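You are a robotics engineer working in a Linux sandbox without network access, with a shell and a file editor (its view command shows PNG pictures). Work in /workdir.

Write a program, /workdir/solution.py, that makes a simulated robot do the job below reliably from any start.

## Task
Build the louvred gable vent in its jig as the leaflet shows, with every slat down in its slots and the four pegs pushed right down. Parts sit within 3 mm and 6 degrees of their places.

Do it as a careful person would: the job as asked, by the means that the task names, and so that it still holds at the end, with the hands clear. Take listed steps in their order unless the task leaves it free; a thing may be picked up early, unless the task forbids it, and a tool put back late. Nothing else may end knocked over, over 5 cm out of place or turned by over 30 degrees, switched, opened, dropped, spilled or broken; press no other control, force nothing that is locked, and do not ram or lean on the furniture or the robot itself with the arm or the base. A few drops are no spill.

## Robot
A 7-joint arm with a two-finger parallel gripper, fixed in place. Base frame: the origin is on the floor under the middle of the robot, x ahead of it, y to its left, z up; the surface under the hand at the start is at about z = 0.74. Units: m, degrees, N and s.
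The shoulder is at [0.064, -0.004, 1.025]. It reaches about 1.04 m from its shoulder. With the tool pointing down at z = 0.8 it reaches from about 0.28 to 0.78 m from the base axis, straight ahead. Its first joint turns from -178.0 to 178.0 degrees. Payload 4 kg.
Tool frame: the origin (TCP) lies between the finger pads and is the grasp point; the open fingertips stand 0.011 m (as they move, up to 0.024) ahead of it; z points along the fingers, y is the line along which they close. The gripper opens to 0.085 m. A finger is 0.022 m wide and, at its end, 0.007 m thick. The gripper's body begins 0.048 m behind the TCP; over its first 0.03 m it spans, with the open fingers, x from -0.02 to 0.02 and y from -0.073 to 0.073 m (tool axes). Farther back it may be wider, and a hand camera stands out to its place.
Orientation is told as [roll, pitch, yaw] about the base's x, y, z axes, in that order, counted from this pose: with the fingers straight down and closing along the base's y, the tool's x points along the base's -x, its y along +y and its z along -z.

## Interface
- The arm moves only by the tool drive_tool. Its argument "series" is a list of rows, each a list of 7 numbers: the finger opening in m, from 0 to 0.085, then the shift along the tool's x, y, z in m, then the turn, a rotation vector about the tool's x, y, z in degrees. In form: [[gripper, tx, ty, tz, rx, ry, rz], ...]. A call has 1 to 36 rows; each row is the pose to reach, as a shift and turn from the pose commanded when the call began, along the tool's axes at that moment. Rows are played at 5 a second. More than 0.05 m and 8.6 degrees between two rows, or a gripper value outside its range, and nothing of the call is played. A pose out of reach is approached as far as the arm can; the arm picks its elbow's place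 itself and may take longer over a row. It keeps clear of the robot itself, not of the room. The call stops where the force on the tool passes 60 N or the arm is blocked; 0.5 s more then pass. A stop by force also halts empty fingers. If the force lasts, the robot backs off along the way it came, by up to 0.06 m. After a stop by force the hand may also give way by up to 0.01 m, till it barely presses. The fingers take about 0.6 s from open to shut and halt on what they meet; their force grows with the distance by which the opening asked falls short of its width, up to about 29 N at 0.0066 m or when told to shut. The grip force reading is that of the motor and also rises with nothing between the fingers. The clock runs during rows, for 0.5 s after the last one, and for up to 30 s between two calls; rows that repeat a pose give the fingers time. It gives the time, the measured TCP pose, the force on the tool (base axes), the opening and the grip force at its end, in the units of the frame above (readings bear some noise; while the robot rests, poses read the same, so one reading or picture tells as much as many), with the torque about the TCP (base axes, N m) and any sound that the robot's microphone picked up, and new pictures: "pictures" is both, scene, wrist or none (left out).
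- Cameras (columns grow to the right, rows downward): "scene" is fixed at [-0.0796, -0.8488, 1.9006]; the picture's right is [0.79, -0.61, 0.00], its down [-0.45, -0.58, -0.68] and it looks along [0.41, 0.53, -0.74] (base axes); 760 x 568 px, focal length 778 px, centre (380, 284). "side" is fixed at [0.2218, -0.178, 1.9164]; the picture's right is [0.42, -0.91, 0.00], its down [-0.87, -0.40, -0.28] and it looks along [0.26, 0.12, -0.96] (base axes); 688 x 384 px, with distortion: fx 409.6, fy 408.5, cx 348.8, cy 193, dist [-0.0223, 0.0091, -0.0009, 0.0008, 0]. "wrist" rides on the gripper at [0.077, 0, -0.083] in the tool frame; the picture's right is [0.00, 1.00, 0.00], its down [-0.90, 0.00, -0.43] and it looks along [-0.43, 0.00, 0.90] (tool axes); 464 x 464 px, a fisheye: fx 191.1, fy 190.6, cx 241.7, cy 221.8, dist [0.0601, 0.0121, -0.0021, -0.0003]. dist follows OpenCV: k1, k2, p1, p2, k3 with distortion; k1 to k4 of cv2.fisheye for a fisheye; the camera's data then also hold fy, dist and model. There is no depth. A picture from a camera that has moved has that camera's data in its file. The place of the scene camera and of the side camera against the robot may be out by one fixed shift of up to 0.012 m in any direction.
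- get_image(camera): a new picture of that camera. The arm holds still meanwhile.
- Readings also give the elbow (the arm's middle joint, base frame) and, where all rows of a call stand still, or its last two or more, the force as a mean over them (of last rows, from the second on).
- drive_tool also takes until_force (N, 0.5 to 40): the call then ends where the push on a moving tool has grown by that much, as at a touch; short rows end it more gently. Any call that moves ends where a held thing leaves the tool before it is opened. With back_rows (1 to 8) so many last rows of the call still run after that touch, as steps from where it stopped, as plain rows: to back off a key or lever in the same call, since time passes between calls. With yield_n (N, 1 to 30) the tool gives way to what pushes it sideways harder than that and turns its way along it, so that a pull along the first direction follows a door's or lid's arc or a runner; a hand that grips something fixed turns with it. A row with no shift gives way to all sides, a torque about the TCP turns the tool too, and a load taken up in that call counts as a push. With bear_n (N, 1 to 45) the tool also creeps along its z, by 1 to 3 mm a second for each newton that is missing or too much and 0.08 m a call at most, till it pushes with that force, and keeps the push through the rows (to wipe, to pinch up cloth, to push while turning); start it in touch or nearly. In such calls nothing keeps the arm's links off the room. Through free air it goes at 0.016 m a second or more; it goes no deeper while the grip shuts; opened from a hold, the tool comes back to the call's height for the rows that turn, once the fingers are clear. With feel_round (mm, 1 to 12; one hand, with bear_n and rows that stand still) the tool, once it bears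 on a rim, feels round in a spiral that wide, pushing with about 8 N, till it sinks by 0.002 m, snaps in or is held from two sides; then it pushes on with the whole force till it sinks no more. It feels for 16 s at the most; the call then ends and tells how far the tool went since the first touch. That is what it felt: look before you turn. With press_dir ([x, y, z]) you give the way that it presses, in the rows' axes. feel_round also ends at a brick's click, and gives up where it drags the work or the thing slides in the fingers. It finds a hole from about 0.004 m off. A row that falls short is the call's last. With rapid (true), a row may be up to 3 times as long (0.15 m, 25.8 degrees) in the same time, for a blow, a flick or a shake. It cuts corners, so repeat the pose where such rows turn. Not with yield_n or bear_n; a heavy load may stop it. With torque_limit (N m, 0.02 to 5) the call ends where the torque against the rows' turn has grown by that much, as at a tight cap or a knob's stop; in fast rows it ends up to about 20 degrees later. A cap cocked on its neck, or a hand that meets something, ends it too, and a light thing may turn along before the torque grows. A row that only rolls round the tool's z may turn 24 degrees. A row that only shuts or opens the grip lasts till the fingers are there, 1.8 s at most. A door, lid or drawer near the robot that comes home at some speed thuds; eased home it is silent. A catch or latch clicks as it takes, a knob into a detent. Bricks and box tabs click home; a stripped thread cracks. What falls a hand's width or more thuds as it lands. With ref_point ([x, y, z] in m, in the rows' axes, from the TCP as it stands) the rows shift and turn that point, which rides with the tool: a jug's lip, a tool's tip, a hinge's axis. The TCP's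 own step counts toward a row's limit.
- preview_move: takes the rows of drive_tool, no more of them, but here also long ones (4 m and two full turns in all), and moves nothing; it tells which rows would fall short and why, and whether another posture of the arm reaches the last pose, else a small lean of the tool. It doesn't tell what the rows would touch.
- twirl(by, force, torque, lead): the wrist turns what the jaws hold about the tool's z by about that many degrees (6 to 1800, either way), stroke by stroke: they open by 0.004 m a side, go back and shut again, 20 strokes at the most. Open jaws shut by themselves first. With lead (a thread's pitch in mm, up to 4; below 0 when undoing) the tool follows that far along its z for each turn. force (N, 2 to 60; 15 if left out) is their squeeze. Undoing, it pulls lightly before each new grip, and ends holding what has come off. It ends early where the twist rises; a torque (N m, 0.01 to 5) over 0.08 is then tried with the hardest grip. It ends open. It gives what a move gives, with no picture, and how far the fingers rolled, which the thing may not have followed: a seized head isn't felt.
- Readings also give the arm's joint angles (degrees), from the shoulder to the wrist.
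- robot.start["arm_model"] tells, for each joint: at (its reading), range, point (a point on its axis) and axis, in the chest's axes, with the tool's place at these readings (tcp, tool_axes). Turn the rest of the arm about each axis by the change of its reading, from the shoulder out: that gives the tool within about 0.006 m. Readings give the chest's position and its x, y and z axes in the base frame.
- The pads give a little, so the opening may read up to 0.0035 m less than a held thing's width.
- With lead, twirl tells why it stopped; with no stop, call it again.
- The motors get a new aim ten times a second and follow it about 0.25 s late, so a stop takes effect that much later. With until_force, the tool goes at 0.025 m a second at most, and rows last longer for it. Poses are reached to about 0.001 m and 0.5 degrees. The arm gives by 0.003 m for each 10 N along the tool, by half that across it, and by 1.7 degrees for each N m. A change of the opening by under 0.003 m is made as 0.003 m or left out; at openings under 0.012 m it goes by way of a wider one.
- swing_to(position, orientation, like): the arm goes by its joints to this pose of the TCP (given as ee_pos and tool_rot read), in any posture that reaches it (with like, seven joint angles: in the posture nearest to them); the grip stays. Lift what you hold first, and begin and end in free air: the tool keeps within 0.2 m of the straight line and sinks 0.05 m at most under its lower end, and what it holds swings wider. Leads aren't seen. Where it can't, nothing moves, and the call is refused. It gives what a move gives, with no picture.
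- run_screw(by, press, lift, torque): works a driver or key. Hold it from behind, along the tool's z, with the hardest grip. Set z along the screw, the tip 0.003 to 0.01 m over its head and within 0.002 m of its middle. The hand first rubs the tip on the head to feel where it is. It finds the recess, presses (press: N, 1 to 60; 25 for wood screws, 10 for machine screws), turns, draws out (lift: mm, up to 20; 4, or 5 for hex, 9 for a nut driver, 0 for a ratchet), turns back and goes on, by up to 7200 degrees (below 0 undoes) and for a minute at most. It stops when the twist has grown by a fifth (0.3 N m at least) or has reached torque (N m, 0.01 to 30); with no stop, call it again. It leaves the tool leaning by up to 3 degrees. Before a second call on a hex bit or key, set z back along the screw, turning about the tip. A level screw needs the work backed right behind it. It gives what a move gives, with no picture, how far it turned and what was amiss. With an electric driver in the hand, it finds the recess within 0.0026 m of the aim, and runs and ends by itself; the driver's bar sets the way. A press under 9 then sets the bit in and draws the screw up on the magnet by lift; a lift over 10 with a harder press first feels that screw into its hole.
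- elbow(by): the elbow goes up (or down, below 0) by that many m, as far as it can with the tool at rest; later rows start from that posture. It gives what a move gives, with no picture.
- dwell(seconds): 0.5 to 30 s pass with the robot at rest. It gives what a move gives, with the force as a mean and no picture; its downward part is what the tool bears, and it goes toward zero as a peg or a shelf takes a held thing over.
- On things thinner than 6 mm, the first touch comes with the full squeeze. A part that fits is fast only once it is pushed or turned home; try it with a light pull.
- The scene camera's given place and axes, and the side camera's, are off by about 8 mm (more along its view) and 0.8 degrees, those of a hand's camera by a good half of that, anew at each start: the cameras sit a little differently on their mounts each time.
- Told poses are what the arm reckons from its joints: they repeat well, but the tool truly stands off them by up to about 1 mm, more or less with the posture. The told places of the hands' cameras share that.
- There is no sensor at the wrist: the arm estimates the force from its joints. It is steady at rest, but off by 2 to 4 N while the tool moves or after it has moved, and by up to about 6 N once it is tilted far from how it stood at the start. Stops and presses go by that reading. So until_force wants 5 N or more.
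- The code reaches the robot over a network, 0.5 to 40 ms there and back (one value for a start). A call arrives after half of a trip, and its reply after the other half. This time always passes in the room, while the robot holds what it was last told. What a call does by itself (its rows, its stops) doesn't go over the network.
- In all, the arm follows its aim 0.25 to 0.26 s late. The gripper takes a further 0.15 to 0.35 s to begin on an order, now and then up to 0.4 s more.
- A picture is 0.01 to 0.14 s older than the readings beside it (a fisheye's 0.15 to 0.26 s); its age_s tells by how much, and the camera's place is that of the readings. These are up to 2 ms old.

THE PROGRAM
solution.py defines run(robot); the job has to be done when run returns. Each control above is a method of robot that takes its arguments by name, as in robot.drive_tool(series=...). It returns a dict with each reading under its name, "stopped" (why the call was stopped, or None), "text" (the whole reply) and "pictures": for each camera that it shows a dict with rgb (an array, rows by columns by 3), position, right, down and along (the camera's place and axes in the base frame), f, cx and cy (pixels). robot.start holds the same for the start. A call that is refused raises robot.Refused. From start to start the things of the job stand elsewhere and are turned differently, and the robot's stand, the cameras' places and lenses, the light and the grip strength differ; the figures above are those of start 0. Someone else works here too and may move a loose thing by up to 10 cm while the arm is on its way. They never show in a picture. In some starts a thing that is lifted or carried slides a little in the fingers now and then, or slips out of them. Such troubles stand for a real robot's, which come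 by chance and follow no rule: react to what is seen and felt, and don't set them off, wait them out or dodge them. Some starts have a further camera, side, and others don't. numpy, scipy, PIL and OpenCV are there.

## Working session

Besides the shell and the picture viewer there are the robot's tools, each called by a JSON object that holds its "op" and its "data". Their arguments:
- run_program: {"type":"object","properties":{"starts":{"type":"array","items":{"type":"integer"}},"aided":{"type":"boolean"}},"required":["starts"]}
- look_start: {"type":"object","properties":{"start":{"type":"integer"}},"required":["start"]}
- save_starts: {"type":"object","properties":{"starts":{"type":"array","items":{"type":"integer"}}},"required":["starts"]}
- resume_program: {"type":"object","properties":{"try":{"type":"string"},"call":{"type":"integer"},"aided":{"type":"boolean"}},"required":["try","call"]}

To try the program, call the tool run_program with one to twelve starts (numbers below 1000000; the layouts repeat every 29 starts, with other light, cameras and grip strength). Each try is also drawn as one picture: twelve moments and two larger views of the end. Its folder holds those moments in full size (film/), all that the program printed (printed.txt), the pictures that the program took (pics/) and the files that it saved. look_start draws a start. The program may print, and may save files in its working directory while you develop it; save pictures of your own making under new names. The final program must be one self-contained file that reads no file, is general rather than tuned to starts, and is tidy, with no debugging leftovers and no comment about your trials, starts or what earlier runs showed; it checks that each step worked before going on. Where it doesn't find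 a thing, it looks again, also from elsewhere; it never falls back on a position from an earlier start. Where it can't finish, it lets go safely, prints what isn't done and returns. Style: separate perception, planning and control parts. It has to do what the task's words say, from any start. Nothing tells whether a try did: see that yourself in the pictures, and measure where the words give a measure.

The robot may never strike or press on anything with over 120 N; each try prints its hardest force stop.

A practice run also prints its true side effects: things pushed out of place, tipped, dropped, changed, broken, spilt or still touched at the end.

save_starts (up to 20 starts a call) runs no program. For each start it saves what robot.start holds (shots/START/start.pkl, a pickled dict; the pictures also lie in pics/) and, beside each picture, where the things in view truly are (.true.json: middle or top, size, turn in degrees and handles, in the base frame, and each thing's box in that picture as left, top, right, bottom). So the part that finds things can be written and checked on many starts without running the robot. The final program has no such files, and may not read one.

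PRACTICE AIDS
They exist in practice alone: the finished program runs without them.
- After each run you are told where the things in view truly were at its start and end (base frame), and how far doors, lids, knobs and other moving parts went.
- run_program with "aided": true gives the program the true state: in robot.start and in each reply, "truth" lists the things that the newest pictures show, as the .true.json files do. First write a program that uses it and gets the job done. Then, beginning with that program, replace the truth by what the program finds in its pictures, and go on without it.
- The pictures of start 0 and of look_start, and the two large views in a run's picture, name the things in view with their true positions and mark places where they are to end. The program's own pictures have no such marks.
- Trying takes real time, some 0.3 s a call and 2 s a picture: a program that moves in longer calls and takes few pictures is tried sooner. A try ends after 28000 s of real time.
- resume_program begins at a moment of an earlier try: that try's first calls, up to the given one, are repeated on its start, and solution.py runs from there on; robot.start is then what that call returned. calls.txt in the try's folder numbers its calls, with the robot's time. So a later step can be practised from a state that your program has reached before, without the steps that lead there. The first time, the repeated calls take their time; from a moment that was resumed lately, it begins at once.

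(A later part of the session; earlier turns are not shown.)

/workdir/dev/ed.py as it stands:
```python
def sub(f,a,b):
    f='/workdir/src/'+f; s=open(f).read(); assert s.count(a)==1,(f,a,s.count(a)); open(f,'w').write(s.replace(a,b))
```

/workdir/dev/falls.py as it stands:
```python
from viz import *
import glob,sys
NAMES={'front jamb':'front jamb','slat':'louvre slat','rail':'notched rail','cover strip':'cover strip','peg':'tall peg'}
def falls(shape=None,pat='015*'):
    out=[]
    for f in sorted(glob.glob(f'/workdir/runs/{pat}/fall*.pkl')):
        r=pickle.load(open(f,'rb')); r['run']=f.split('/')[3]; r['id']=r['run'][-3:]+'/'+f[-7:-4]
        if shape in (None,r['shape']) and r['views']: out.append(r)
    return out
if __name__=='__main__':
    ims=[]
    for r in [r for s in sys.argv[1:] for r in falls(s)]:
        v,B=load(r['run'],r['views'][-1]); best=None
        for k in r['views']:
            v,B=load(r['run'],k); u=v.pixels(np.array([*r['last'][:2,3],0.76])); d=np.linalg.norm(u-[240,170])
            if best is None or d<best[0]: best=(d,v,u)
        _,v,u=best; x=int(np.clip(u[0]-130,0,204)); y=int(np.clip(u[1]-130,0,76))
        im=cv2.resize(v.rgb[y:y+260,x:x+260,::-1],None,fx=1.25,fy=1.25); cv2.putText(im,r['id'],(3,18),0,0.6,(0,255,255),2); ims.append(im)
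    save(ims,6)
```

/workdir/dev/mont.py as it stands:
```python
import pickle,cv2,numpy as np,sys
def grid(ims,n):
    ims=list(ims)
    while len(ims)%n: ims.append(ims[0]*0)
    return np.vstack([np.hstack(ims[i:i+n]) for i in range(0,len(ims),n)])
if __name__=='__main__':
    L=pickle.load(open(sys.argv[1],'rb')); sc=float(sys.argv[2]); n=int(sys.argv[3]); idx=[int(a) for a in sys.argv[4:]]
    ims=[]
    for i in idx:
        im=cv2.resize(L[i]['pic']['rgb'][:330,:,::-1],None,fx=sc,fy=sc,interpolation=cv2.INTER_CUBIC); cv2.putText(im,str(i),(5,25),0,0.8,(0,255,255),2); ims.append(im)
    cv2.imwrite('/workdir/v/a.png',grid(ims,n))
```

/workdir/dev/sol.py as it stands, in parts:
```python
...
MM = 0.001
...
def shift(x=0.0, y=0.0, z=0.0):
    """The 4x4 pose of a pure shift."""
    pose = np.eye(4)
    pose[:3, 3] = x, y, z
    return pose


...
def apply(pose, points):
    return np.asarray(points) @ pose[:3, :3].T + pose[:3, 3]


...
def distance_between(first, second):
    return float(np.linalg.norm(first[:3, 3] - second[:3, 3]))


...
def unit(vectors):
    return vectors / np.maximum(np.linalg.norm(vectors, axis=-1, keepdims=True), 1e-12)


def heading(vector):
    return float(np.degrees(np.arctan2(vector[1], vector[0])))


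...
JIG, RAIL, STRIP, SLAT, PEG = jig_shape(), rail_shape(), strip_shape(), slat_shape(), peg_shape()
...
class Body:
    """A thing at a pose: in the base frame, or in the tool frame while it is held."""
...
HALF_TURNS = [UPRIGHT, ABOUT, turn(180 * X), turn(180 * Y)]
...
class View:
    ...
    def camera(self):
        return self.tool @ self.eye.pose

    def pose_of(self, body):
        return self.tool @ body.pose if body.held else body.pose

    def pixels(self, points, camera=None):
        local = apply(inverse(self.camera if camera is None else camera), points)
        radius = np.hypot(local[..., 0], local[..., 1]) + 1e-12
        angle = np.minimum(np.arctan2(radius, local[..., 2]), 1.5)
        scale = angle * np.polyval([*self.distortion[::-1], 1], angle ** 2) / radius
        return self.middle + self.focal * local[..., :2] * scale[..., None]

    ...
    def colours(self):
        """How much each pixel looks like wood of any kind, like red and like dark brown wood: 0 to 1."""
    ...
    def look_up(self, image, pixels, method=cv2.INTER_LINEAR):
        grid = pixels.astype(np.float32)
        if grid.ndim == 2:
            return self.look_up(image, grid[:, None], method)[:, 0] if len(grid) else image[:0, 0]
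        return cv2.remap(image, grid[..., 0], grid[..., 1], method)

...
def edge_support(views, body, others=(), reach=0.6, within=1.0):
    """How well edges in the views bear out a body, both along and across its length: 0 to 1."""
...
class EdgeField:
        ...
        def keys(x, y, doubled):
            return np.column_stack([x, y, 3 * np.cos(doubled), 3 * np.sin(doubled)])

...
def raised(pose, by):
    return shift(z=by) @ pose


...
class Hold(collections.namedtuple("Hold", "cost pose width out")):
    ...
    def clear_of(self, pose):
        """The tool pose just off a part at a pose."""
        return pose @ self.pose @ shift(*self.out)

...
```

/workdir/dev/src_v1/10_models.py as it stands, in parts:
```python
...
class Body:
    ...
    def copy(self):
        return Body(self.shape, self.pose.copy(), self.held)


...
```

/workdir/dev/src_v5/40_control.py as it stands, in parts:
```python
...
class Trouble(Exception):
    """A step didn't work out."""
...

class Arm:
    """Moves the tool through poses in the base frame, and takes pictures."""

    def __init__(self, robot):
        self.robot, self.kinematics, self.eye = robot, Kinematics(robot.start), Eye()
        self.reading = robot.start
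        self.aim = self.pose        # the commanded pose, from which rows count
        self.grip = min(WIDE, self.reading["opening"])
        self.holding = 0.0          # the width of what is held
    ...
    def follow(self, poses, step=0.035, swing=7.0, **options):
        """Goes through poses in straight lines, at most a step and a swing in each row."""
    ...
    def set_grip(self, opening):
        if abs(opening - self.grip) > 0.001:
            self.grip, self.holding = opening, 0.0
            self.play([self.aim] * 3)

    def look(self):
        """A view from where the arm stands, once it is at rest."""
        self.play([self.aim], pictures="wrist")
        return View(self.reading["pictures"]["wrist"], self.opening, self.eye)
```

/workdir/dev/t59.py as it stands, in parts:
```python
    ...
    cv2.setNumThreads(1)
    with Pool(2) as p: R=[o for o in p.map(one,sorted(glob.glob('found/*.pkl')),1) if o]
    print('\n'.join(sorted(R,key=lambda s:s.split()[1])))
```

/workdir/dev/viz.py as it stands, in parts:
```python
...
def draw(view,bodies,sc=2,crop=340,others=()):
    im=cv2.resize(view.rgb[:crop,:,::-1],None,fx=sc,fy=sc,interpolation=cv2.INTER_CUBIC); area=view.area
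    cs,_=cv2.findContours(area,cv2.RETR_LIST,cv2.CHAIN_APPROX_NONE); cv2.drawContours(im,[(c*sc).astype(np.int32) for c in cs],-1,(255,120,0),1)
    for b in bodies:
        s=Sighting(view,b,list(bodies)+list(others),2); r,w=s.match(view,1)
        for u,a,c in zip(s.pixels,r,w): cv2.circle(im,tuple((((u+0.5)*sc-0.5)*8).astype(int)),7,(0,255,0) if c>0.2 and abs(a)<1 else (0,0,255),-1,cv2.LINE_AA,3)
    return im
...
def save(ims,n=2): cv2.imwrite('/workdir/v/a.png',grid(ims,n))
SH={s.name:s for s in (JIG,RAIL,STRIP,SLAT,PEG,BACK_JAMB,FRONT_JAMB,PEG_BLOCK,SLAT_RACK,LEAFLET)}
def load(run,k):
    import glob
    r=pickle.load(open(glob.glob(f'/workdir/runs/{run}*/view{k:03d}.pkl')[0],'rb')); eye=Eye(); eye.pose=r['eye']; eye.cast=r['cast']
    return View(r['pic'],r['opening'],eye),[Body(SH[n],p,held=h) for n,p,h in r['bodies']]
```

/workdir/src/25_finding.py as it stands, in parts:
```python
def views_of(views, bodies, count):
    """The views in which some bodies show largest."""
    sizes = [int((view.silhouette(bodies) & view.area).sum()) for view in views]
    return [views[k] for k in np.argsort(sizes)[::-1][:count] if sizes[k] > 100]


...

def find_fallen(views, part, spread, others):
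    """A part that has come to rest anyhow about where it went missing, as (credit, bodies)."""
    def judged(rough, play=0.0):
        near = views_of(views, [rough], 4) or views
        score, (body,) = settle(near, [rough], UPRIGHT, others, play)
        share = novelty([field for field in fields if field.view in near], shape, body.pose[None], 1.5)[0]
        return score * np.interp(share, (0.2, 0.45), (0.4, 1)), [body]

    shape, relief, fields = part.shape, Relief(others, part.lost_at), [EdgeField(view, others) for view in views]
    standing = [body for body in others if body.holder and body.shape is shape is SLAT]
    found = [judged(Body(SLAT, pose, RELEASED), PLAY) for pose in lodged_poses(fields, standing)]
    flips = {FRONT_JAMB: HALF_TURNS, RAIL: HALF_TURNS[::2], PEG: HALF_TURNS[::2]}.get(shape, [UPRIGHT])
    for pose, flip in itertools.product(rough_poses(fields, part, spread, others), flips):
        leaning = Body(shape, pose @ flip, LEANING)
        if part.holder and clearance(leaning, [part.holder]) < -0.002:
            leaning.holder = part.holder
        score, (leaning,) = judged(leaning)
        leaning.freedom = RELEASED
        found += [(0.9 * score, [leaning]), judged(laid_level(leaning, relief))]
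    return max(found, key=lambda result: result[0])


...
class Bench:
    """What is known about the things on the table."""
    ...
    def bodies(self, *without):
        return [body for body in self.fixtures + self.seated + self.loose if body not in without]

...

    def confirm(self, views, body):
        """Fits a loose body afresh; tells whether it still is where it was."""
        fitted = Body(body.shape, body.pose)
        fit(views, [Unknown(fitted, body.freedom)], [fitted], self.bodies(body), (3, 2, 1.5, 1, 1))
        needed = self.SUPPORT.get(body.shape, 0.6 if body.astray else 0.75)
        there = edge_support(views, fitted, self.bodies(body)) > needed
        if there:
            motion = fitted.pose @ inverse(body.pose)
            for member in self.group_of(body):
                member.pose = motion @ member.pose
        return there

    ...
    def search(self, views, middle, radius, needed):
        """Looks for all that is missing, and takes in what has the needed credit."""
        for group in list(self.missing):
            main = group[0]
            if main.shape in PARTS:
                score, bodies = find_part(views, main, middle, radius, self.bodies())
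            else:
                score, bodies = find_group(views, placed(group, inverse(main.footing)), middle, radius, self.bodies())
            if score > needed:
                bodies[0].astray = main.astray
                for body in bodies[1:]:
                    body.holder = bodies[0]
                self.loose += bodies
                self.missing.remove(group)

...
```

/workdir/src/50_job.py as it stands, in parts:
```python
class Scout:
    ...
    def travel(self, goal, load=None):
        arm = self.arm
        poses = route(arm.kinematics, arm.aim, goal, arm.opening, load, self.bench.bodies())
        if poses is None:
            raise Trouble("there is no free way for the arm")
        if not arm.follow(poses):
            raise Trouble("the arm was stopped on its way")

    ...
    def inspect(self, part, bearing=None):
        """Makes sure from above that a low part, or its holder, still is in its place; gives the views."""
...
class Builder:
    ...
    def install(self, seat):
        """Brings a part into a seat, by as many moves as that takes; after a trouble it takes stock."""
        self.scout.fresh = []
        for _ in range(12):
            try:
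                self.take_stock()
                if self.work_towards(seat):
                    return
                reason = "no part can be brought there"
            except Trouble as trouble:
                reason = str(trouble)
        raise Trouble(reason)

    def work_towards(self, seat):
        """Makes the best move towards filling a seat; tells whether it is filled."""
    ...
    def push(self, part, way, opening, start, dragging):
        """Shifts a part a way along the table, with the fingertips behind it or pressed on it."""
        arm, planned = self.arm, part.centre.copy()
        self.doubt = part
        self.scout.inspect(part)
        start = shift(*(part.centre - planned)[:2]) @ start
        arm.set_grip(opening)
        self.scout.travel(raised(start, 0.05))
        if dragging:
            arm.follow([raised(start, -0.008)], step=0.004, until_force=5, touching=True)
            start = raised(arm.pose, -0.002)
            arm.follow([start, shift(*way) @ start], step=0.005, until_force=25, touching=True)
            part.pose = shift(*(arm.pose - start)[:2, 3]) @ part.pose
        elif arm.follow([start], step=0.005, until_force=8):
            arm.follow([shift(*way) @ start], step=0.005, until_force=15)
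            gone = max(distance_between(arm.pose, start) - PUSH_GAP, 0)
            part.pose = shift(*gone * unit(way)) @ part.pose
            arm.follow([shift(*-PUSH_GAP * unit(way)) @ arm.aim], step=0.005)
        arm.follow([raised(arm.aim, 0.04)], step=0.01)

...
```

View /workdir/v/a.png

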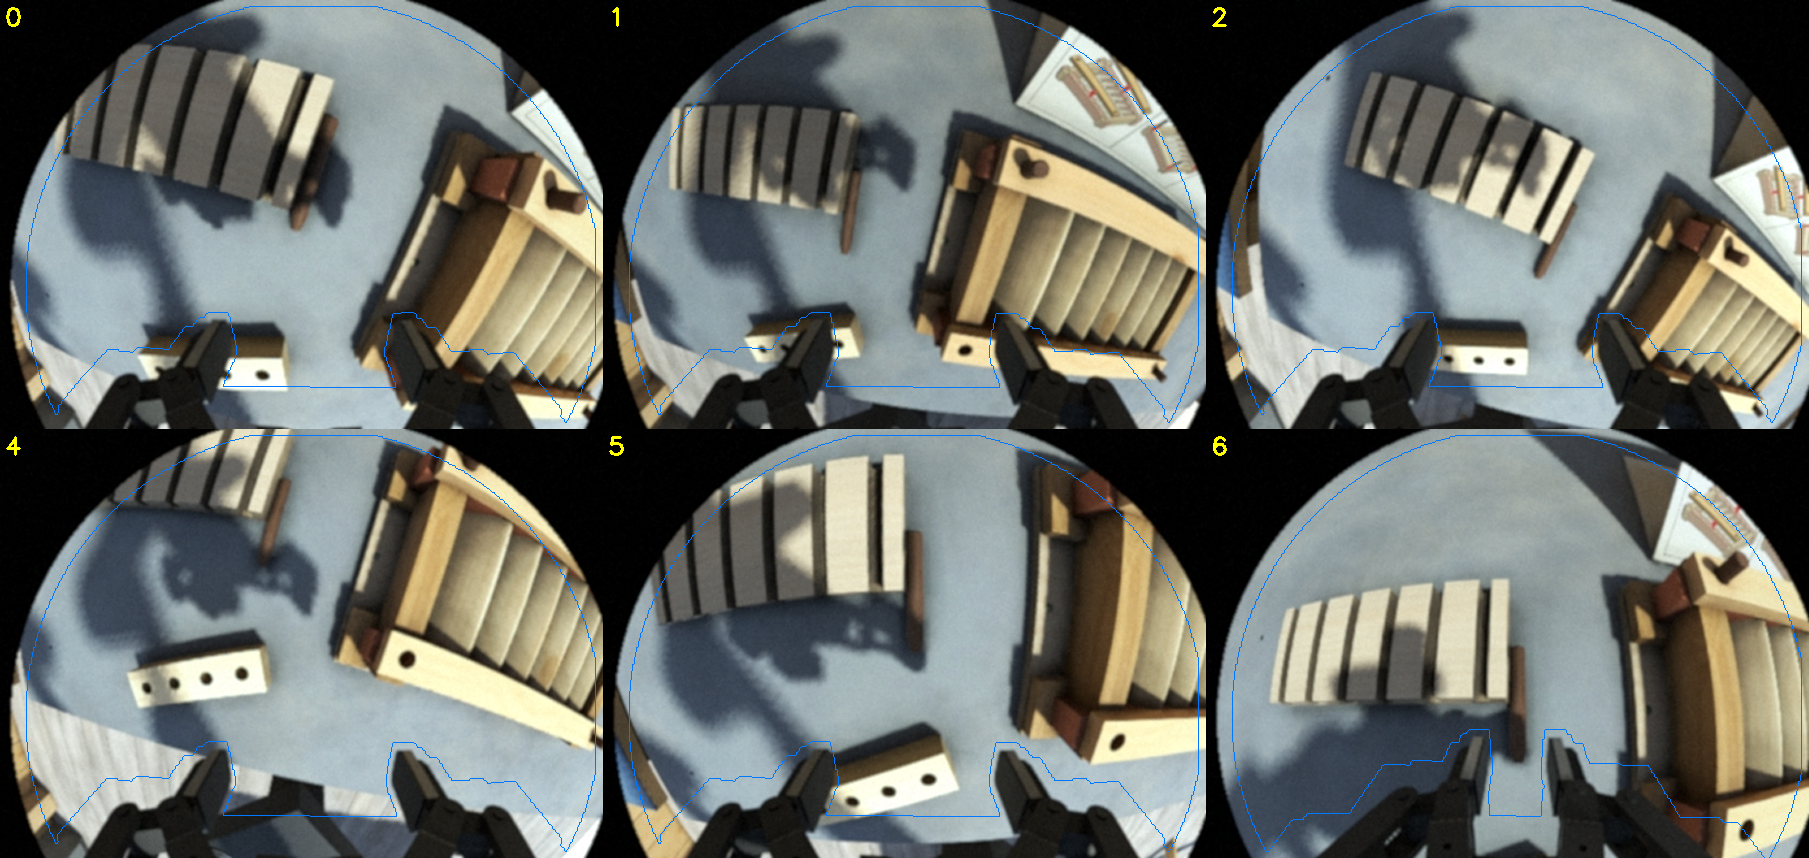

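```bash
cd /workdir/dev; cat > t65.py <<'E'
from viz import *
ims=[]
for k in (4,6,10,18,19,21):
    v,B=load('021_start308',k); P=[b for b in B if b.shape is PEG][-1]
    if k==10: P=[b for b in load('021_start308',18)[1] if b.shape is PEG][-1]
    c=v.pixels(v.pose_of(P)[:3,3]); x,y=np.clip(c-60,0,(344,216)).astype(int)
    for o in (0,1):
        im=draw(v,[P] if o else [],3,336,B)[y*3:y*3+360,x*3:x*3+360].copy()
        if o:
            u=((v.pixels(apply(v.pose_of(P),0.05*Z))-(x,y))*3).astype(int); cv2.putText(im,'H',tuple(u.tolist()),0,0.7,(0,255,255),2)
        ims.append(im)
save(ims,4)
E
OMP_NUM_THREADS=1 python3 t65.py; grep -n "until_force': 8" ../runs/021_start308/trace.txt | cut -c1-330 | head -3; sed -n 23,25p ../runs/021_start308/trace.txt | cut -c1-330
```

```text
23:23 drive_tool {'series': ([0.032, -0.0205, -0.0005, 0.0344, -0.0212, -0.2997, 0.0365], 9), 'until_force': 8} -> clock: 1027.2; ee_pos: [0.2869, 0.486, 0.7668]; tool_rot: [0.0, 30.2, -136.5]; force: [-1.8, 1.4, -1.1]; ft_torque: [-0.27, -0.25, -0.01]; opening: 0.0324; grip_force: 0.1; joint angles: [90.7, 45.4, 25.2, 117.5, 15
55:55 drive_tool {'series': ([0.02, -0.0137, 0.0006, 0.0365, 0.3678, -0.2011, -1.2781], 9), 'until_force': 8} -> clock: 1099.9; ee_pos: [0.3641, 0.5282, 0.7675]; tool_rot: [-0.1, 19.7, 34.4]; force: [0.1, -0.9, 1.7]; ft_torque: [0.1, 0.02, 0.01]; opening: 0.0204; grip_force: 0.1; joint angles: [48.7, 76.6, -35.3, 31.9, 24.8, 93.
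63:63 drive_tool {'series': ([0.0, 0.0161, -0.0001, 0.0058, -0.1129, 0.1241, 0.1856], 6), 'until_force': 8} -> clock: 1113.9; ee_pos: [0.3366, 0.3826, 0.8873]; tool_rot: [-0.1, -69.8, -44.9]; force: [-1.4, 2.0, 3.7]; ft_torque: [0.23, 0.21, -0.18]; opening: 0.0116; grip_force: 42.9; joint angles: [83.3, 62.4, 0.7, 73.3, 48.1, 98
23 drive_tool {'series': ([0.032, -0.0205, -0.0005, 0.0344, -0.0212, -0.2997, 0.0365], 9), 'until_force': 8} -> clock: 1027.2; ee_pos: [0.2869, 0.486, 0.7668]; tool_rot: [0.0, 30.2, -136.5]; force: [-1.8, 1.4, -1.1]; ft_torque: [-0.27, -0.25, -0.01]; opening: 0.0324; grip_force: 0.1; joint angles: [90.7, 45.4, 25.2, 117.5, 15.9,
24 drive_tool {'series': ([0.0, 0.0, 0.0, 0.0, 0.0, 0.0, 0.0], 3)} -> clock: 1028.7; ee_pos: [0.2866, 0.4866, 0.7693]; tool_rot: [-0.2, 30.0, -136.5]; force: [-2.6, -3.5, 1.3]; mean force: [-2.33, -1.93, 0.68]; ft_torque: [0.38, -0.26, 0.09]; opening: 0.0; grip_force: 34.6; joint angles: [90.2, 45.0, 24.6, 117.3, 16.2, -5.9, -49
25 drive_tool {'series': ([0.032, 0.0, 0.0, 0.0, 0.0, 0.0, 0.0], 3)} -> clock: 1030.2; ee_pos: [0.2869, 0.4864, 0.7672]; tool_rot: [-0.2, 30.0, -136.5]; force: [-2.9, -0.3, -1.2]; mean force: [-2.96, -1.08, -0.58]; ft_torque: [-0.13, -0.41, 0.02]; opening: 0.032; grip_force: 0.0; joint angles: [90.2, 45.3, 24.7, 117.3, 16.1, -6.
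```

View /workdir/v/a.png

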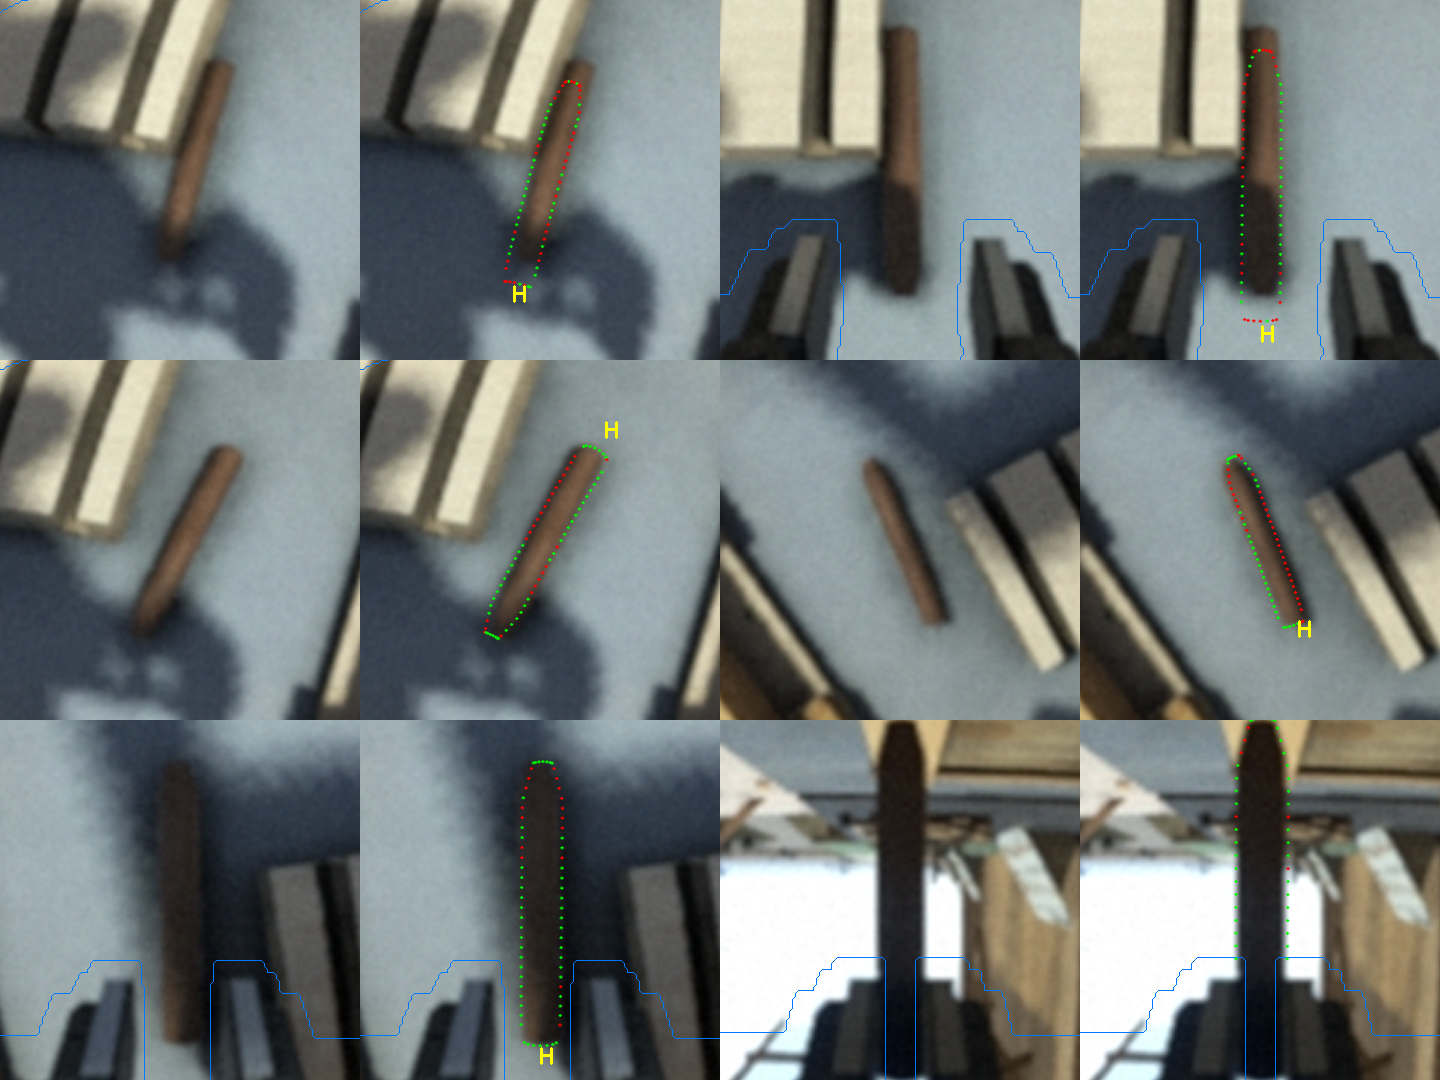

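```bash
cd /workdir/dev; cat > t66.py <<'E'
from viz import *
from falls import falls
import glob
cases=[]
for r in falls('peg'): print(r['id'],r['views'],[ (np.round(t['centre'],3).tolist()) for t in (r.get('truth') or []) if t['name']=='tall peg' and t['centre'][2]<0.775], list(r.keys()))
for d in sorted(glob.glob('/workdir/runs/0*')):
    out=[]
    for f in sorted(glob.glob(d+'/view*.pkl'))[60:] if '021' not in d else sorted(glob.glob(d+'/view*.pkl')):
        r=pickle.load(open(f,'rb'))
        for n,p,h in r['bodies']:
            if n=='peg' and not h and abs(p[2,2])<0.5: out.append((int(f[-7:-4]),*np.round(p[:3,3]*1000).astype(int).tolist()))
    if out: print(d[14:],[(k,[o[0] for o in g]) for k,g in itertools.groupby(out,key=lambda o:(o[1]//8,o[2]//8,o[3]))])
E
OMP_NUM_THREADS=1 python3 t66.py | cut -c1-400; cat t36.py; cat x_falls.py
```

```text
100/048 [48, 49, 50, 51] [[0.412, 0.145, 0.746]] ['shape', 'last', 'origin', 'views', 'truth', 'scene', 'run', 'id']
100/055 [55, 56, 57, 58] [[0.412, 0.145, 0.746]] ['shape', 'last', 'origin', 'views', 'truth', 'scene', 'run', 'id']
101/055 [55, 56, 57, 58] [] ['shape', 'last', 'origin', 'views', 'truth', 'scene', 'run', 'id']
101/062 [62, 63, 64, 65] [[0.235, 0.538, 0.746]] ['shape', 'last', 'origin', 'views', 'truth', 'scene', 'run', 'id']
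102/060 [60, 61, 62, 63] [[0.462, -0.097, 0.758]] ['shape', 'last', 'origin', 'views', 'truth', 'scene', 'run', 'id']
102/067 [67, 68, 69, 70] [[0.462, -0.097, 0.758]] ['shape', 'last', 'origin', 'views', 'truth', 'scene', 'run', 'id']
103/048 [48, 49, 50, 51] [] ['shape', 'last', 'origin', 'views', 'truth', 'scene', 'run', 'id']
103/055 [55, 56, 57, 58] [] ['shape', 'last', 'origin', 'views', 'truth', 'scene', 'run', 'id']
104/060 [60, 61, 62, 63] [[0.308, 0.495, 0.751]] ['shape', 'last', 'origin', 'views', 'truth', 'scene', 'run', 'id']
104/067 [67, 68, 69, 70] [[0.308, 0.495, 0.751]] ['shape', 'last', 'origin', 'views', 'truth', 'scene', 'run', 'id']
107/060 [60, 61, 62, 63] [] ['shape', 'last', 'origin', 'views', 'truth', 'scene', 'run', 'id']
107/067 [67, 68, 69, 70] [] ['shape', 'last', 'origin', 'views', 'truth', 'scene', 'run', 'id']
108/060 [60, 61, 62, 63] [] ['shape', 'last', 'origin', 'views', 'truth', 'scene', 'run', 'id']
108/067 [67, 68, 69, 70] [[0.518, 0.468, 0.746]] ['shape', 'last', 'origin', 'views', 'truth', 'scene', 'run', 'id']
109/054 [54, 55, 56, 57] [[0.543, 0.199, 0.746]] ['shape', 'last', 'origin', 'views', 'truth', 'scene', 'run', 'id']
109/061 [61, 62, 63, 64] [[0.543, 0.199, 0.746]] ['shape', 'last', 'origin', 'views', 'truth', 'scene', 'run', 'id']
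110/060 [60, 61, 62, 63] [[0.452, 0.438, 0.758]] ['shape', 'last', 'origin', 'views', 'truth', 'scene', 'run', 'id']
110/067 [67, 68, 69, 70] [[0.452, 0.438, 0.758]] ['shape', 'last', 'origin', 'views', 'truth', 'scene', 'run', 'id']
017_start101 [((64, 83, 798), [151]), ((64, 83, 796), [152]), ((64, 83, 795), [153, 154]), ((64, 83, 796), [155, 156]), ((64, 83, 798), [157, 158, 159, 160]), ((64, 83, 797), [161, 162]), ((65, 83, 797), [163, 164]), ((65, 83, 796), [165, 166]), ((65, 83, 794), [167, 168, 169, 170, 171, 172])]
017_start102 [((52, 10, 746), [121, 122, 123]), ((65, -51, 746), [126, 127, 128])]
018_start107 [((37, 58, 746), [120, 121, 122])]
019_start101 [((25, 62, 746), [170, 171, 172]), ((63, 18, 746), [175, 176, 177])]
020_start308 [((42, 67, 746), [103, 104, 105, 106, 107, 108, 109, 110, 111, 112, 113, 114, 115, 116, 117, 118, 119, 120, 121, 122, 123, 124, 125, 126, 127, 128, 129, 130, 131, 132, 133, 134, 135, 136, 137, 138, 139, 140, 141, 142, 143, 144, 145, 146, 147, 148, 149, 150, 151, 152, 153, 154, 155, 156])]
021_start308 [((42, 67, 746), [0]), ((39, 63, 746), [1, 2, 3, 4]), ((39, 64, 746), [5, 6, 7, 8, 9, 10]), ((42, 63, 746), [18, 19, 20])]
from falls import *
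import time
from multiprocessing import Pool
def one(run):
    out=[]; extra=[]
    for r in falls(None,run):
        VB=[load(r['run'],k) for k in r['views']]; views=[v for v,_ in VB]; shape=SH[r['shape']]; others=[b for b in VB[0][1] if not b.held]
        for e in list(extra):
            f=Body(e.shape,e.pose); o=[b for b in others+extra if b is not e]; fit(views,[Unknown(f,RELEASED)],[f],o,(3,2,1.5,1))
            if edge_support(views,f,o)>0.6: e.pose=f.pose
        others=others+extra
        for o in list(others):
            if o.shape in (RAIL,STRIP,SLAT,PEG) and np.linalg.norm((o.centre-r['last'][:3,3])[:2])<0.15 and not any(np.linalg.norm(o.centre-t['centre'])<0.004 for t in r['truth']) and edge_support(views,o,others)<0.5: others.remove(o)
        if ONLY and r['shape'] not in ONLY: continue
        part=Body(shape,r['origin'],{SLAT:IN_RACK,PEG:IN_HOLE}.get(shape,LYING)); part.lost_at=r['last']; part.holder=next((o for o in others if o.shape is {SLAT:SLAT_RACK,PEG:PEG_BLOCK}.get(shape)),None)
        t0=time.process_time(); c,b=find_part(views,part,r['last'][:3,3],0.35,others); dt=time.process_time()-t0; b=b[0]
        T=[t for t in r['truth'] if t['name']==NAMES[r['shape']] and all(np.linalg.norm(o.centre-t['centre'])>0.006 for o in others if o.shape is shape)]
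        t=min(T,key=lambda t:np.linalg.norm(b.centre-t['centre'])) if T else None
        err=np.linalg.norm(b.centre-t['centre'])*1000 if t else -1; tilt=np.degrees(np.arccos(np.clip(b.pose[2,2],-1,1)))
        out.append(f"{r['id']} {r['shape'][:5]:5s} c{c:.2f} err {err:.1f} z{(b.centre[2]-TABLE_Z)*1000:.1f} tilt {tilt:.0f}/{t and t.get('tilt')} {'L' if b.freedom==LYING else 'R' if b.freedom==RELEASED else 'o'}{'H' if b.holder else ''} {dt:.0f}s"+(' <<<<' if not 0<=err<3 else ''))
        if 0<=err<3: extra.append(b); c2,b2=find_part(views,part,r['last'][:3,3],0.35,others+[b]); out[-1]+=f' false {c2:.2f}'
        r['found']=b.pose if 0<=err<3 else None; r['others']=[(o.shape.name,o.pose) for o in others]
        pickle.dump({k:r[k] for k in ('id','shape','found','others','run','views','origin')},open(f"/workdir/dev/found/{r['id'].replace('/','_')}.pkl",'wb'))
    return out
ONLY=[a for a in sys.argv[1:] if not a.isdigit()]
if __name__=='__main__':
    cv2.setNumThreads(1)
    with Pool(2) as p:
        for o in p.imap(one,[f'015_start{s}' for s in ([a for a in sys.argv[1:] if a.isdigit()] or (100,101,102,103,104,105,107,108,109,110))]): print('\n'.join(o),flush=True)
@wrap(Builder, 'build')
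def _(old, self):
    self.scout.survey_kit(self.scout.survey_jig()); b = self.bench
    for seat in seats(b):
        if seat.label in ('front jamb', 'slat 1', 'slat 4', 'rail 1', 'rail 2', 'cover strip 1', 'peg 1', 'peg 2'):
            try:
                c = plan_choice(self.kinematics, b, seat)
                if c:
                    self.take(*c, seat); _arm_drop(); self.put(seat, self.grasp.seated, self.grasp.short)
            except Slipped:
                middle = (self.arm.pose @ self.held.pose)[:3, 3]; held = self.held; self.held = None; last = self.arm.pose @ held.pose
                k = len(_views); seen = {}
                for x, y in ((0.08, 0), (0, 0.08), (-0.08, 0), (0, -0.08)):
                    self.scout.view_from((middle[0] + x, middle[1] + y, TABLE_Z + 0.24))
                self.arm.play([self.arm.aim], pictures='both')
                pickle.dump(dict(shape=held.shape.name, last=last, origin=self.origin.pose, views=list(range(k, len(_views))), truth=self.arm.reading.get('truth'), scene=self.arm.reading['pictures']['scene']['rgb']), open(f'fall{k:03d}.pkl', 'wb'))
            except Trouble: pass
        b.seated.append(Body(seat.shape, seat.pose)); b.seated[-1].fake = True
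@wrap(Bench, 'bodies')
def _(old, self, *w): return [x for x in old(self, *w) if not getattr(x, 'fake', False)]
```

```bash
cd /workdir/dev; cat > pegs.py <<'E'
from viz import *
import glob
def cases():
    C=[]
    for f in sorted(glob.glob('found/*.pkl')):
        r=pickle.load(open(f,'rb'))
        if r['shape']=='peg' and r['found'] is not None:
            C.append((r['id'],[load(r['run'],k)[0] for k in r['views']],[],r['found'],[Body(SH[n],p) for n,p in r['others']]))
    for run,far,near,k in (('017_start102',range(117,121),(121,122),122),('017_start102',(),(126,127),127),('018_start107',range(116,120),(120,121),121),('019_start101',range(166,170),(170,171),171),('019_start101',(),(175,176),176),
                   ('020_start308',range(99,103),(),113),('020_start308',range(113,117),(),113),('021_start308',range(1,5),(5,6),5),('021_start308',range(7,11),(18,19),19)):
        B=[b for b in load(run,k)[1] if not b.held]; P=[b for b in B if b.shape is PEG and abs(b.pose[2,2])<0.5][0]
        O=[b for b in load(run,(list(far)+list(near))[0])[1] if not b.held and not (b.shape is PEG and abs(b.pose[2,2])<0.5)]
        C.append((f'{run[:3]}/{run[-3:]}/{k}',[load(run,j)[0] for j in far],[load(run,j)[0] for j in near],P.pose,O))
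    return C
def strip(v,pose):
    ax=pose[:3,2]; side=unit(np.cross(ax,v.camera[:3,3]-pose[:3,3])); u,w=np.meshgrid(np.arange(-60,60,0.5)*MM,np.arange(-12,12,0.5)*MM)
    px=v.pixels(pose[:3,3]+u[...,None]*ax+w[...,None]*side); return v.look_up(v.rgb,px,cv2.INTER_CUBIC)[...,::-1]
if __name__=='__main__':
    rows=[]
    for name,far,near,pose,O in cases():
        ims=[strip(v,pose) for v in far]+[np.zeros((48,240,3),np.uint8)]*(4-len(far))+[strip(v,pose) for v in near]+[np.zeros((48,240,3),np.uint8)]*(2-len(near))
        ims=[(255*(i/255.)**0.7).astype(np.uint8) for i in ims]
        lab=np.zeros((48,130,3),np.uint8); cv2.putText(lab,name,(2,30),0,0.55,(0,255,255),1); rows.append(np.vstack([np.hstack([lab]+ims),np.zeros((4,1570,3),np.uint8)]))
    cv2.imwrite('/workdir/v/a.png',np.vstack(rows))
E
OMP_NUM_THREADS=1 python3 pegs.py
```

```text
(no output)
```

View /workdir/v/a.png

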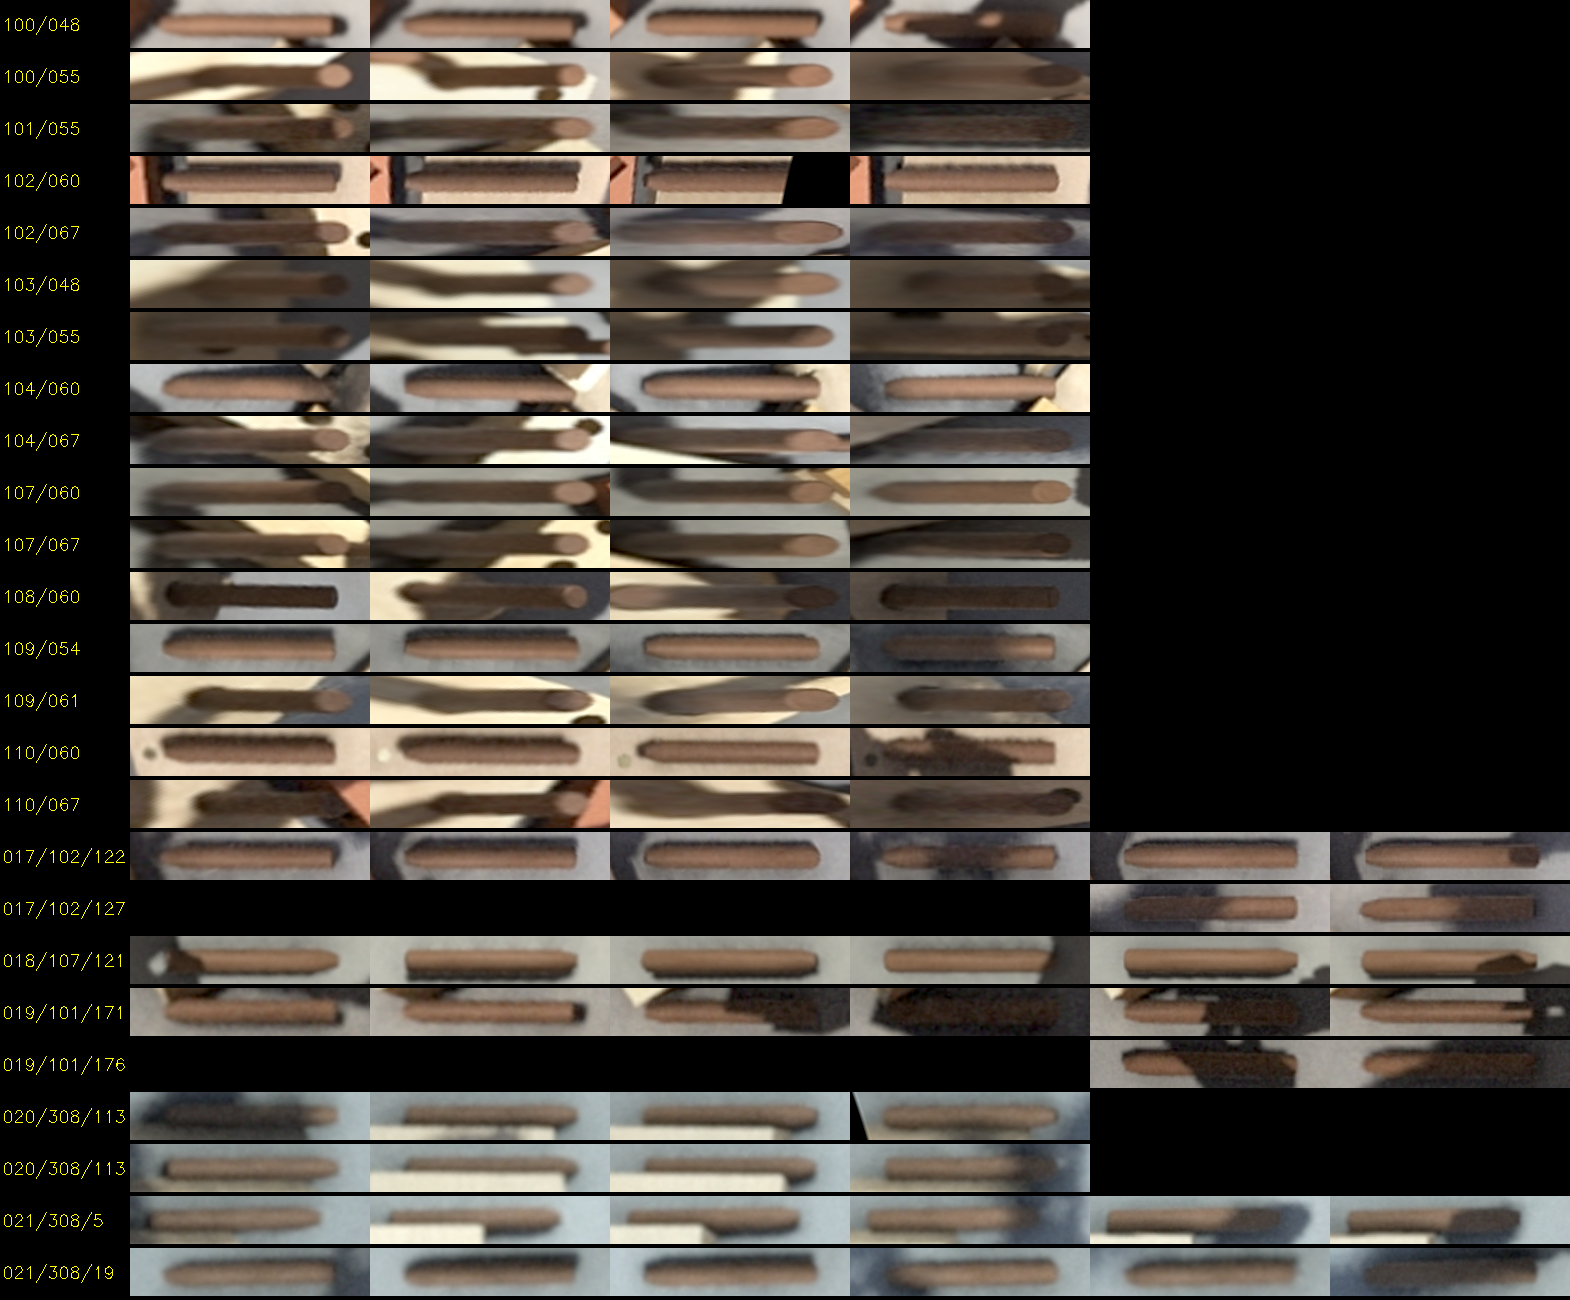

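```bash
cd /workdir/dev; cat > t67.py <<'E'
from pegs import *
LAB={'100/048':1,'102/060':1,'104/060':1,'109/054':1,'110/060':1,'017/102/122':1,'017/102/127':1,'018/107/121':-1,'019/101/171':1,'019/101/176':1,'020/308/113':-1,'021/308/5':-1,'021/308/19':1}
def outline_score(views,pose,O,kind):
    # scores for flips x axial shifts
    S=np.arange(-14,14.1,0.5)*MM; res=np.zeros((2,len(S),5))
    for v in views:
        ax=pose[:3,2]; side=unit(np.cross(ax,v.camera[:3,3]-pose[:3,3]))
        for i,fl in enumerate((1,-1)):
          for j,lat in enumerate((-1,-.5,0,.5,1)):
            h=np.r_[np.arange(-41.5,-30,1.),np.arange(31,42,1.)]*MM; r=np.interp(h,*PEG.lathe.T)
            if kind=='brown':
                u,w=np.meshgrid(np.arange(-42.25,42.5,.5)*MM,np.arange(-5.75,6,.5)*MM); m=np.abs(w)<np.interp(u,*PEG.lathe.T); u,w=u[m],w[m]
                P=pose[:3,3]+(S[:,None]+fl*u)[...,None]*ax+(w+lat*MM)[None,:,None]*side; px=v.pixels(P)
                res[i,:,j]+=((2*v.look_up(v.colours['brown'],px)-1)*v.look_up(v.area,px,cv2.INTER_NEAREST)).sum(1)/4
            else:
                pts=[(a,s*b,0,s) for a,b in zip(h,r) for s in (1,-1)]+[(-0.0425,w*MM,-1,0) for w in (-2,-1,0,1,2)]+[(0.0425,w*MM,1,0) for w in (-4,-2,0,2,4)]
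                u,w,du,dw=np.array(pts).T
                def at(e): return v.pixels(pose[:3,3]+(S[:,None]+fl*(u+e*du))[...,None]*ax+(w+e*dw+lat*MM)[None,:,None]*side)
                a,b=at(-E),at(E); d=v.look_up(v.logs,a)-v.look_up(v.logs,b)
                if kind=='edge': g=np.linalg.norm(d,axis=-1); g=g/(g+0.3)
                elif kind=='chroma': g=d[...,0]-d[...,2]; g=g/(np.abs(g)+0.2)
                elif kind=='rg': g=d[...,0]-d[...,1]; g=g/(np.abs(g)+0.1)
                res[i,:,j]+=(g*v.look_up(v.area,a,cv2.INTER_NEAREST)).sum(1)
    best=res.max(axis=(1,2)); k=best.argmax()
    return (best[0]-best[1])/len(views), S[res[k].max(1).argmax()]*1000
for name,far,near,pose,O in cases():
    if name not in LAB: continue
    out=[]
    for kind,E in (('brown',0),('edge',0.0007),('chroma',0.001),('rg',0.001),('rg',0.0015)):
        for V in (far,near):
            if V: m,s=outline_score(V,pose,O,kind); out.append(f'{m*LAB[name]:6.1f}/{s:<5.1f}')
            else: out.append(' '*12)
        out.append('|')
    print(f'{name:12s}',''.join(out))
E
OMP_NUM_THREADS=1 python3 t67.py
```

```text
100/048        22.3/0.5              |   0.4/-0.5             |   1.7/0.5              |   1.4/1.0              |   1.2/1.0              |
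102/060        14.5/-0.5             |   2.2/-0.5             |   0.9/0.5              |   0.6/1.0              |   0.2/1.0              |
104/060        19.6/-0.5             |   2.9/0.0              |   3.9/0.5              |   3.0/0.5              |   2.4/0.5              |
109/054        17.2/0.0              |   1.1/0.5              |   2.8/-0.5             |   2.9/-0.5             |   2.2/-0.5             |
110/060         8.6/-1.0             |   1.2/-1.0             |   2.2/-1.0             |   1.7/-1.0             |   1.4/-1.0             |
017/102/122    18.2/-0.5   18.4/0.5  |   1.3/0.0     1.6/0.0  |   2.2/-0.5    3.4/0.0  |   2.4/-0.5    3.2/0.0  |   2.0/-0.5    2.5/0.0  |
017/102/127                19.8/-0.5 |               3.6/-1.0 |               4.0/-0.5 |               4.5/-0.5 |               3.9/-0.5 |
018/107/121    13.6/1.0    16.0/0.0  |   1.8/0.5     3.5/0.0  |   2.4/0.5     4.2/0.0  |   2.4/0.5     4.2/0.0  |   2.1/0.5     3.0/0.0  |
019/101/171     8.8/0.5    10.9/0.0  |   0.7/0.5     2.4/-1.0 |   2.3/0.5     3.2/0.0  |   1.6/1.0     3.9/-0.5 |   1.7/1.0     3.4/-0.5 |
019/101/176                15.6/-0.5 |               0.5/-0.5 |               2.9/0.0  |               2.3/-0.5 |               1.9/-0.5 |
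020/308/113     6.3/0.0              |  -0.2/-1.0             |   1.1/0.5              |   1.3/0.5              |   1.2/0.5              |
020/308/113     2.6/0.5              |  -0.5/-1.0             |   1.1/0.5              |   0.8/0.5              |   0.6/0.5              |
021/308/5       1.3/-8.5    8.7/-8.0 |  -0.9/-8.0    1.6/-8.0 |   0.6/-8.5    2.7/-8.5 |   0.1/-8.5    1.8/-8.0 |  -0.2/-8.5    1.7/-8.0 |
021/308/19      6.7/0.0     5.2/0.0  |   1.3/0.0     0.9/0.0  |   2.0/0.0     2.4/0.0  |   2.0/0.0     1.8/-0.5 |   1.8/0.0     1.9/-0.5 |
```

```bash
cd /workdir/dev; python3 - <<'E'
from ed import sub
sub('25_finding.py','''def find_fallen(views, part, spread, others):''','''def trued(views, body):
    """A body's pose; a lying peg is slid along itself, and turned end for end, to cover its colour best."""
    def cover(pose):
        total = 0.0
        for view in views:
            aside = unit(np.cross(pose[:3, 2], view.camera[:3, 3] - pose[:3, 3]))
            pixels = view.pixels(pose[:3, 3] + np.outer(along[inside], pose[:3, 2]) + np.outer(across[inside], aside))
            total += (2 * view.look_up(view.colours["brown"], pixels) - 1) @ view.look_up(view.area, pixels)
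        return total

    if body.shape is not PEG or abs(body.axis[2]) > 0.7:
        return body.pose
    along, across = np.meshgrid(np.arange(-42.25, 42.5, 0.5) * MM, np.arange(-5.75, 6, 0.5) * MM)
    inside = np.abs(across) < np.interp(along, *PEG.lathe.T)
    slides = sorted(np.arange(-14, 14.1, 0.5) * MM, key=abs)
    return max((body.pose @ shift(z=slide) @ flip for flip in HALF_TURNS[::2] for slide in slides), key=cover)


def find_fallen(views, part, spread, others):''')
sub('25_finding.py','        fitted = Body(body.shape, body.pose)\n','        fitted = Body(body.shape, trued(views, body))\n')
sub('25_finding.py','                bodies[0].astray = main.astray\n','                bodies[0].pose, bodies[0].astray = trued(views_of(views, bodies, 4), bodies[0]), main.astray\n')
sub('50_job.py','''        self.doubt = part
        views = self.scout.inspect(part, heading((part.pose @ grasp.taken @ hold.pose)[:3, 0]))
        part.tried.append(part.pose @ grasp.taken @ hold.pose)
        arm.set_grip(grasp.opening)
        self.scout.travel(hold.clear_of(part.pose @ grasp.taken))
        self.scout.confirm(views + [arm.look()], part)
''','''        self.doubt = part
        views = self.scout.inspect(part, heading((part.pose @ grasp.taken @ hold.pose)[:3, 0]))
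        part.tried.append(part.pose @ grasp.taken @ hold.pose)
        arm.set_grip(grasp.opening)
        self.scout.travel(hold.clear_of(part.pose @ grasp.taken))
        self.scout.confirm(views + [arm.look()], part)
''')
sub('50_job.py','''    def confirm(self, views, body):
        if not self.bench.confirm(views, body) and body not in self.fresh:
            raise Trouble("it is not where it was")
''','''    def confirm(self, views, body):
        axis = body.axis
        if not self.bench.confirm(views, body) and body not in self.fresh:
            raise Trouble("it is not where it was")
        if body.axis @ axis < 0:
            raise Reversed("it lies the other way round")
''')
sub('40_control.py','''class Arm:''','''class Reversed(Trouble):
    """A close look has shown that a part lies end for end."""


class Arm:''')
sub('50_job.py','''            except Trouble as trouble:
                reason = str(trouble)
''','''            except Trouble as trouble:
                reason = str(trouble)
                if isinstance(trouble, Reversed):
                    self.doubt = None
''')
sub('50_job.py','''            start = raised(arm.pose, -0.002)
            arm.follow([start, shift(*way) @ start], step=0.005, until_force=25, touching=True)''','''            start = raised(arm.pose, -0.003)
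            arm.follow([start, start, shift(*way) @ start], step=0.005, until_force=25, touching=True)''')
E
python3 build.py x_dev; cat > t68.py <<'E'
from pegs import *
import time
LAB={'100/048':1,'102/060':1,'104/060':1,'109/054':1,'110/060':1,'017/102/122':1,'017/102/127':1,'018/107/121':-1,'019/101/171':1,'019/101/176':1,'020/308/113':-1,'021/308/5':-1,'021/308/19':1}
for name,far,near,pose,O in cases():
    if name not in LAB: continue
    out=[]
    for V in (far,near[:1],near):
        if V:
            t=time.process_time(); p=trued(V,Body(PEG,pose)); b=Bench(); P=Body(PEG,pose); P.astray=True; b.loose=O+[P]; r=b.confirm(V,P)
            out.append(f'{"ok" if p[:3,2]@pose[:3,2]*LAB[name]>0 else "WRONG"} {distance_between(p,pose)*1000:.1f} {r} {edge_support(V,P,O):.2f} {distance_between(P.pose,pose)*1000:.1f} |')
    print(f'{name:12s}',*out,f'{time.process_time()-t:.2f}s')
E
OMP_NUM_THREADS=1 python3 t68.py
```

```text
100/048      ok 0.5 True 0.69 0.0 | 0.39s
102/060      ok 0.5 True 0.86 0.0 | 0.39s
104/060      ok 0.5 True 0.76 0.1 | 0.37s
109/054      ok 0.0 True 0.81 0.1 | 0.35s
110/060      ok 1.0 True 0.70 0.1 | 0.35s
017/102/122  ok 0.5 True 0.78 0.6 | ok 0.0 True 0.92 0.0 | ok 0.5 True 0.93 0.1 | 0.18s
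017/102/127  ok 0.0 True 0.90 0.0 | ok 0.5 True 0.90 0.2 | 0.18s
018/107/121  ok 0.5 True 0.73 0.8 | ok 0.5 True 0.87 0.5 | ok 0.0 True 0.82 0.5 | 0.19s
019/101/171  ok 0.5 True 0.66 0.3 | ok 0.5 True 0.65 0.0 | ok 0.0 True 0.72 0.3 | 0.19s
019/101/176  WRONG 0.0 True 0.67 0.5 | ok 0.5 True 0.66 0.3 | 0.19s
020/308/113  ok 0.0 True 0.75 0.9 | 0.40s
020/308/113  ok 0.0 True 0.86 1.1 | 0.39s
021/308/5    WRONG 9.5 True 0.64 8.4 | ok 8.0 True 0.72 8.5 | ok 8.0 True 0.76 8.1 | 0.19s
021/308/19   ok 0.0 True 0.62 0.7 | WRONG 1.5 True 0.56 0.5 | ok 0.0 True 0.76 0.5 | 0.19s
```

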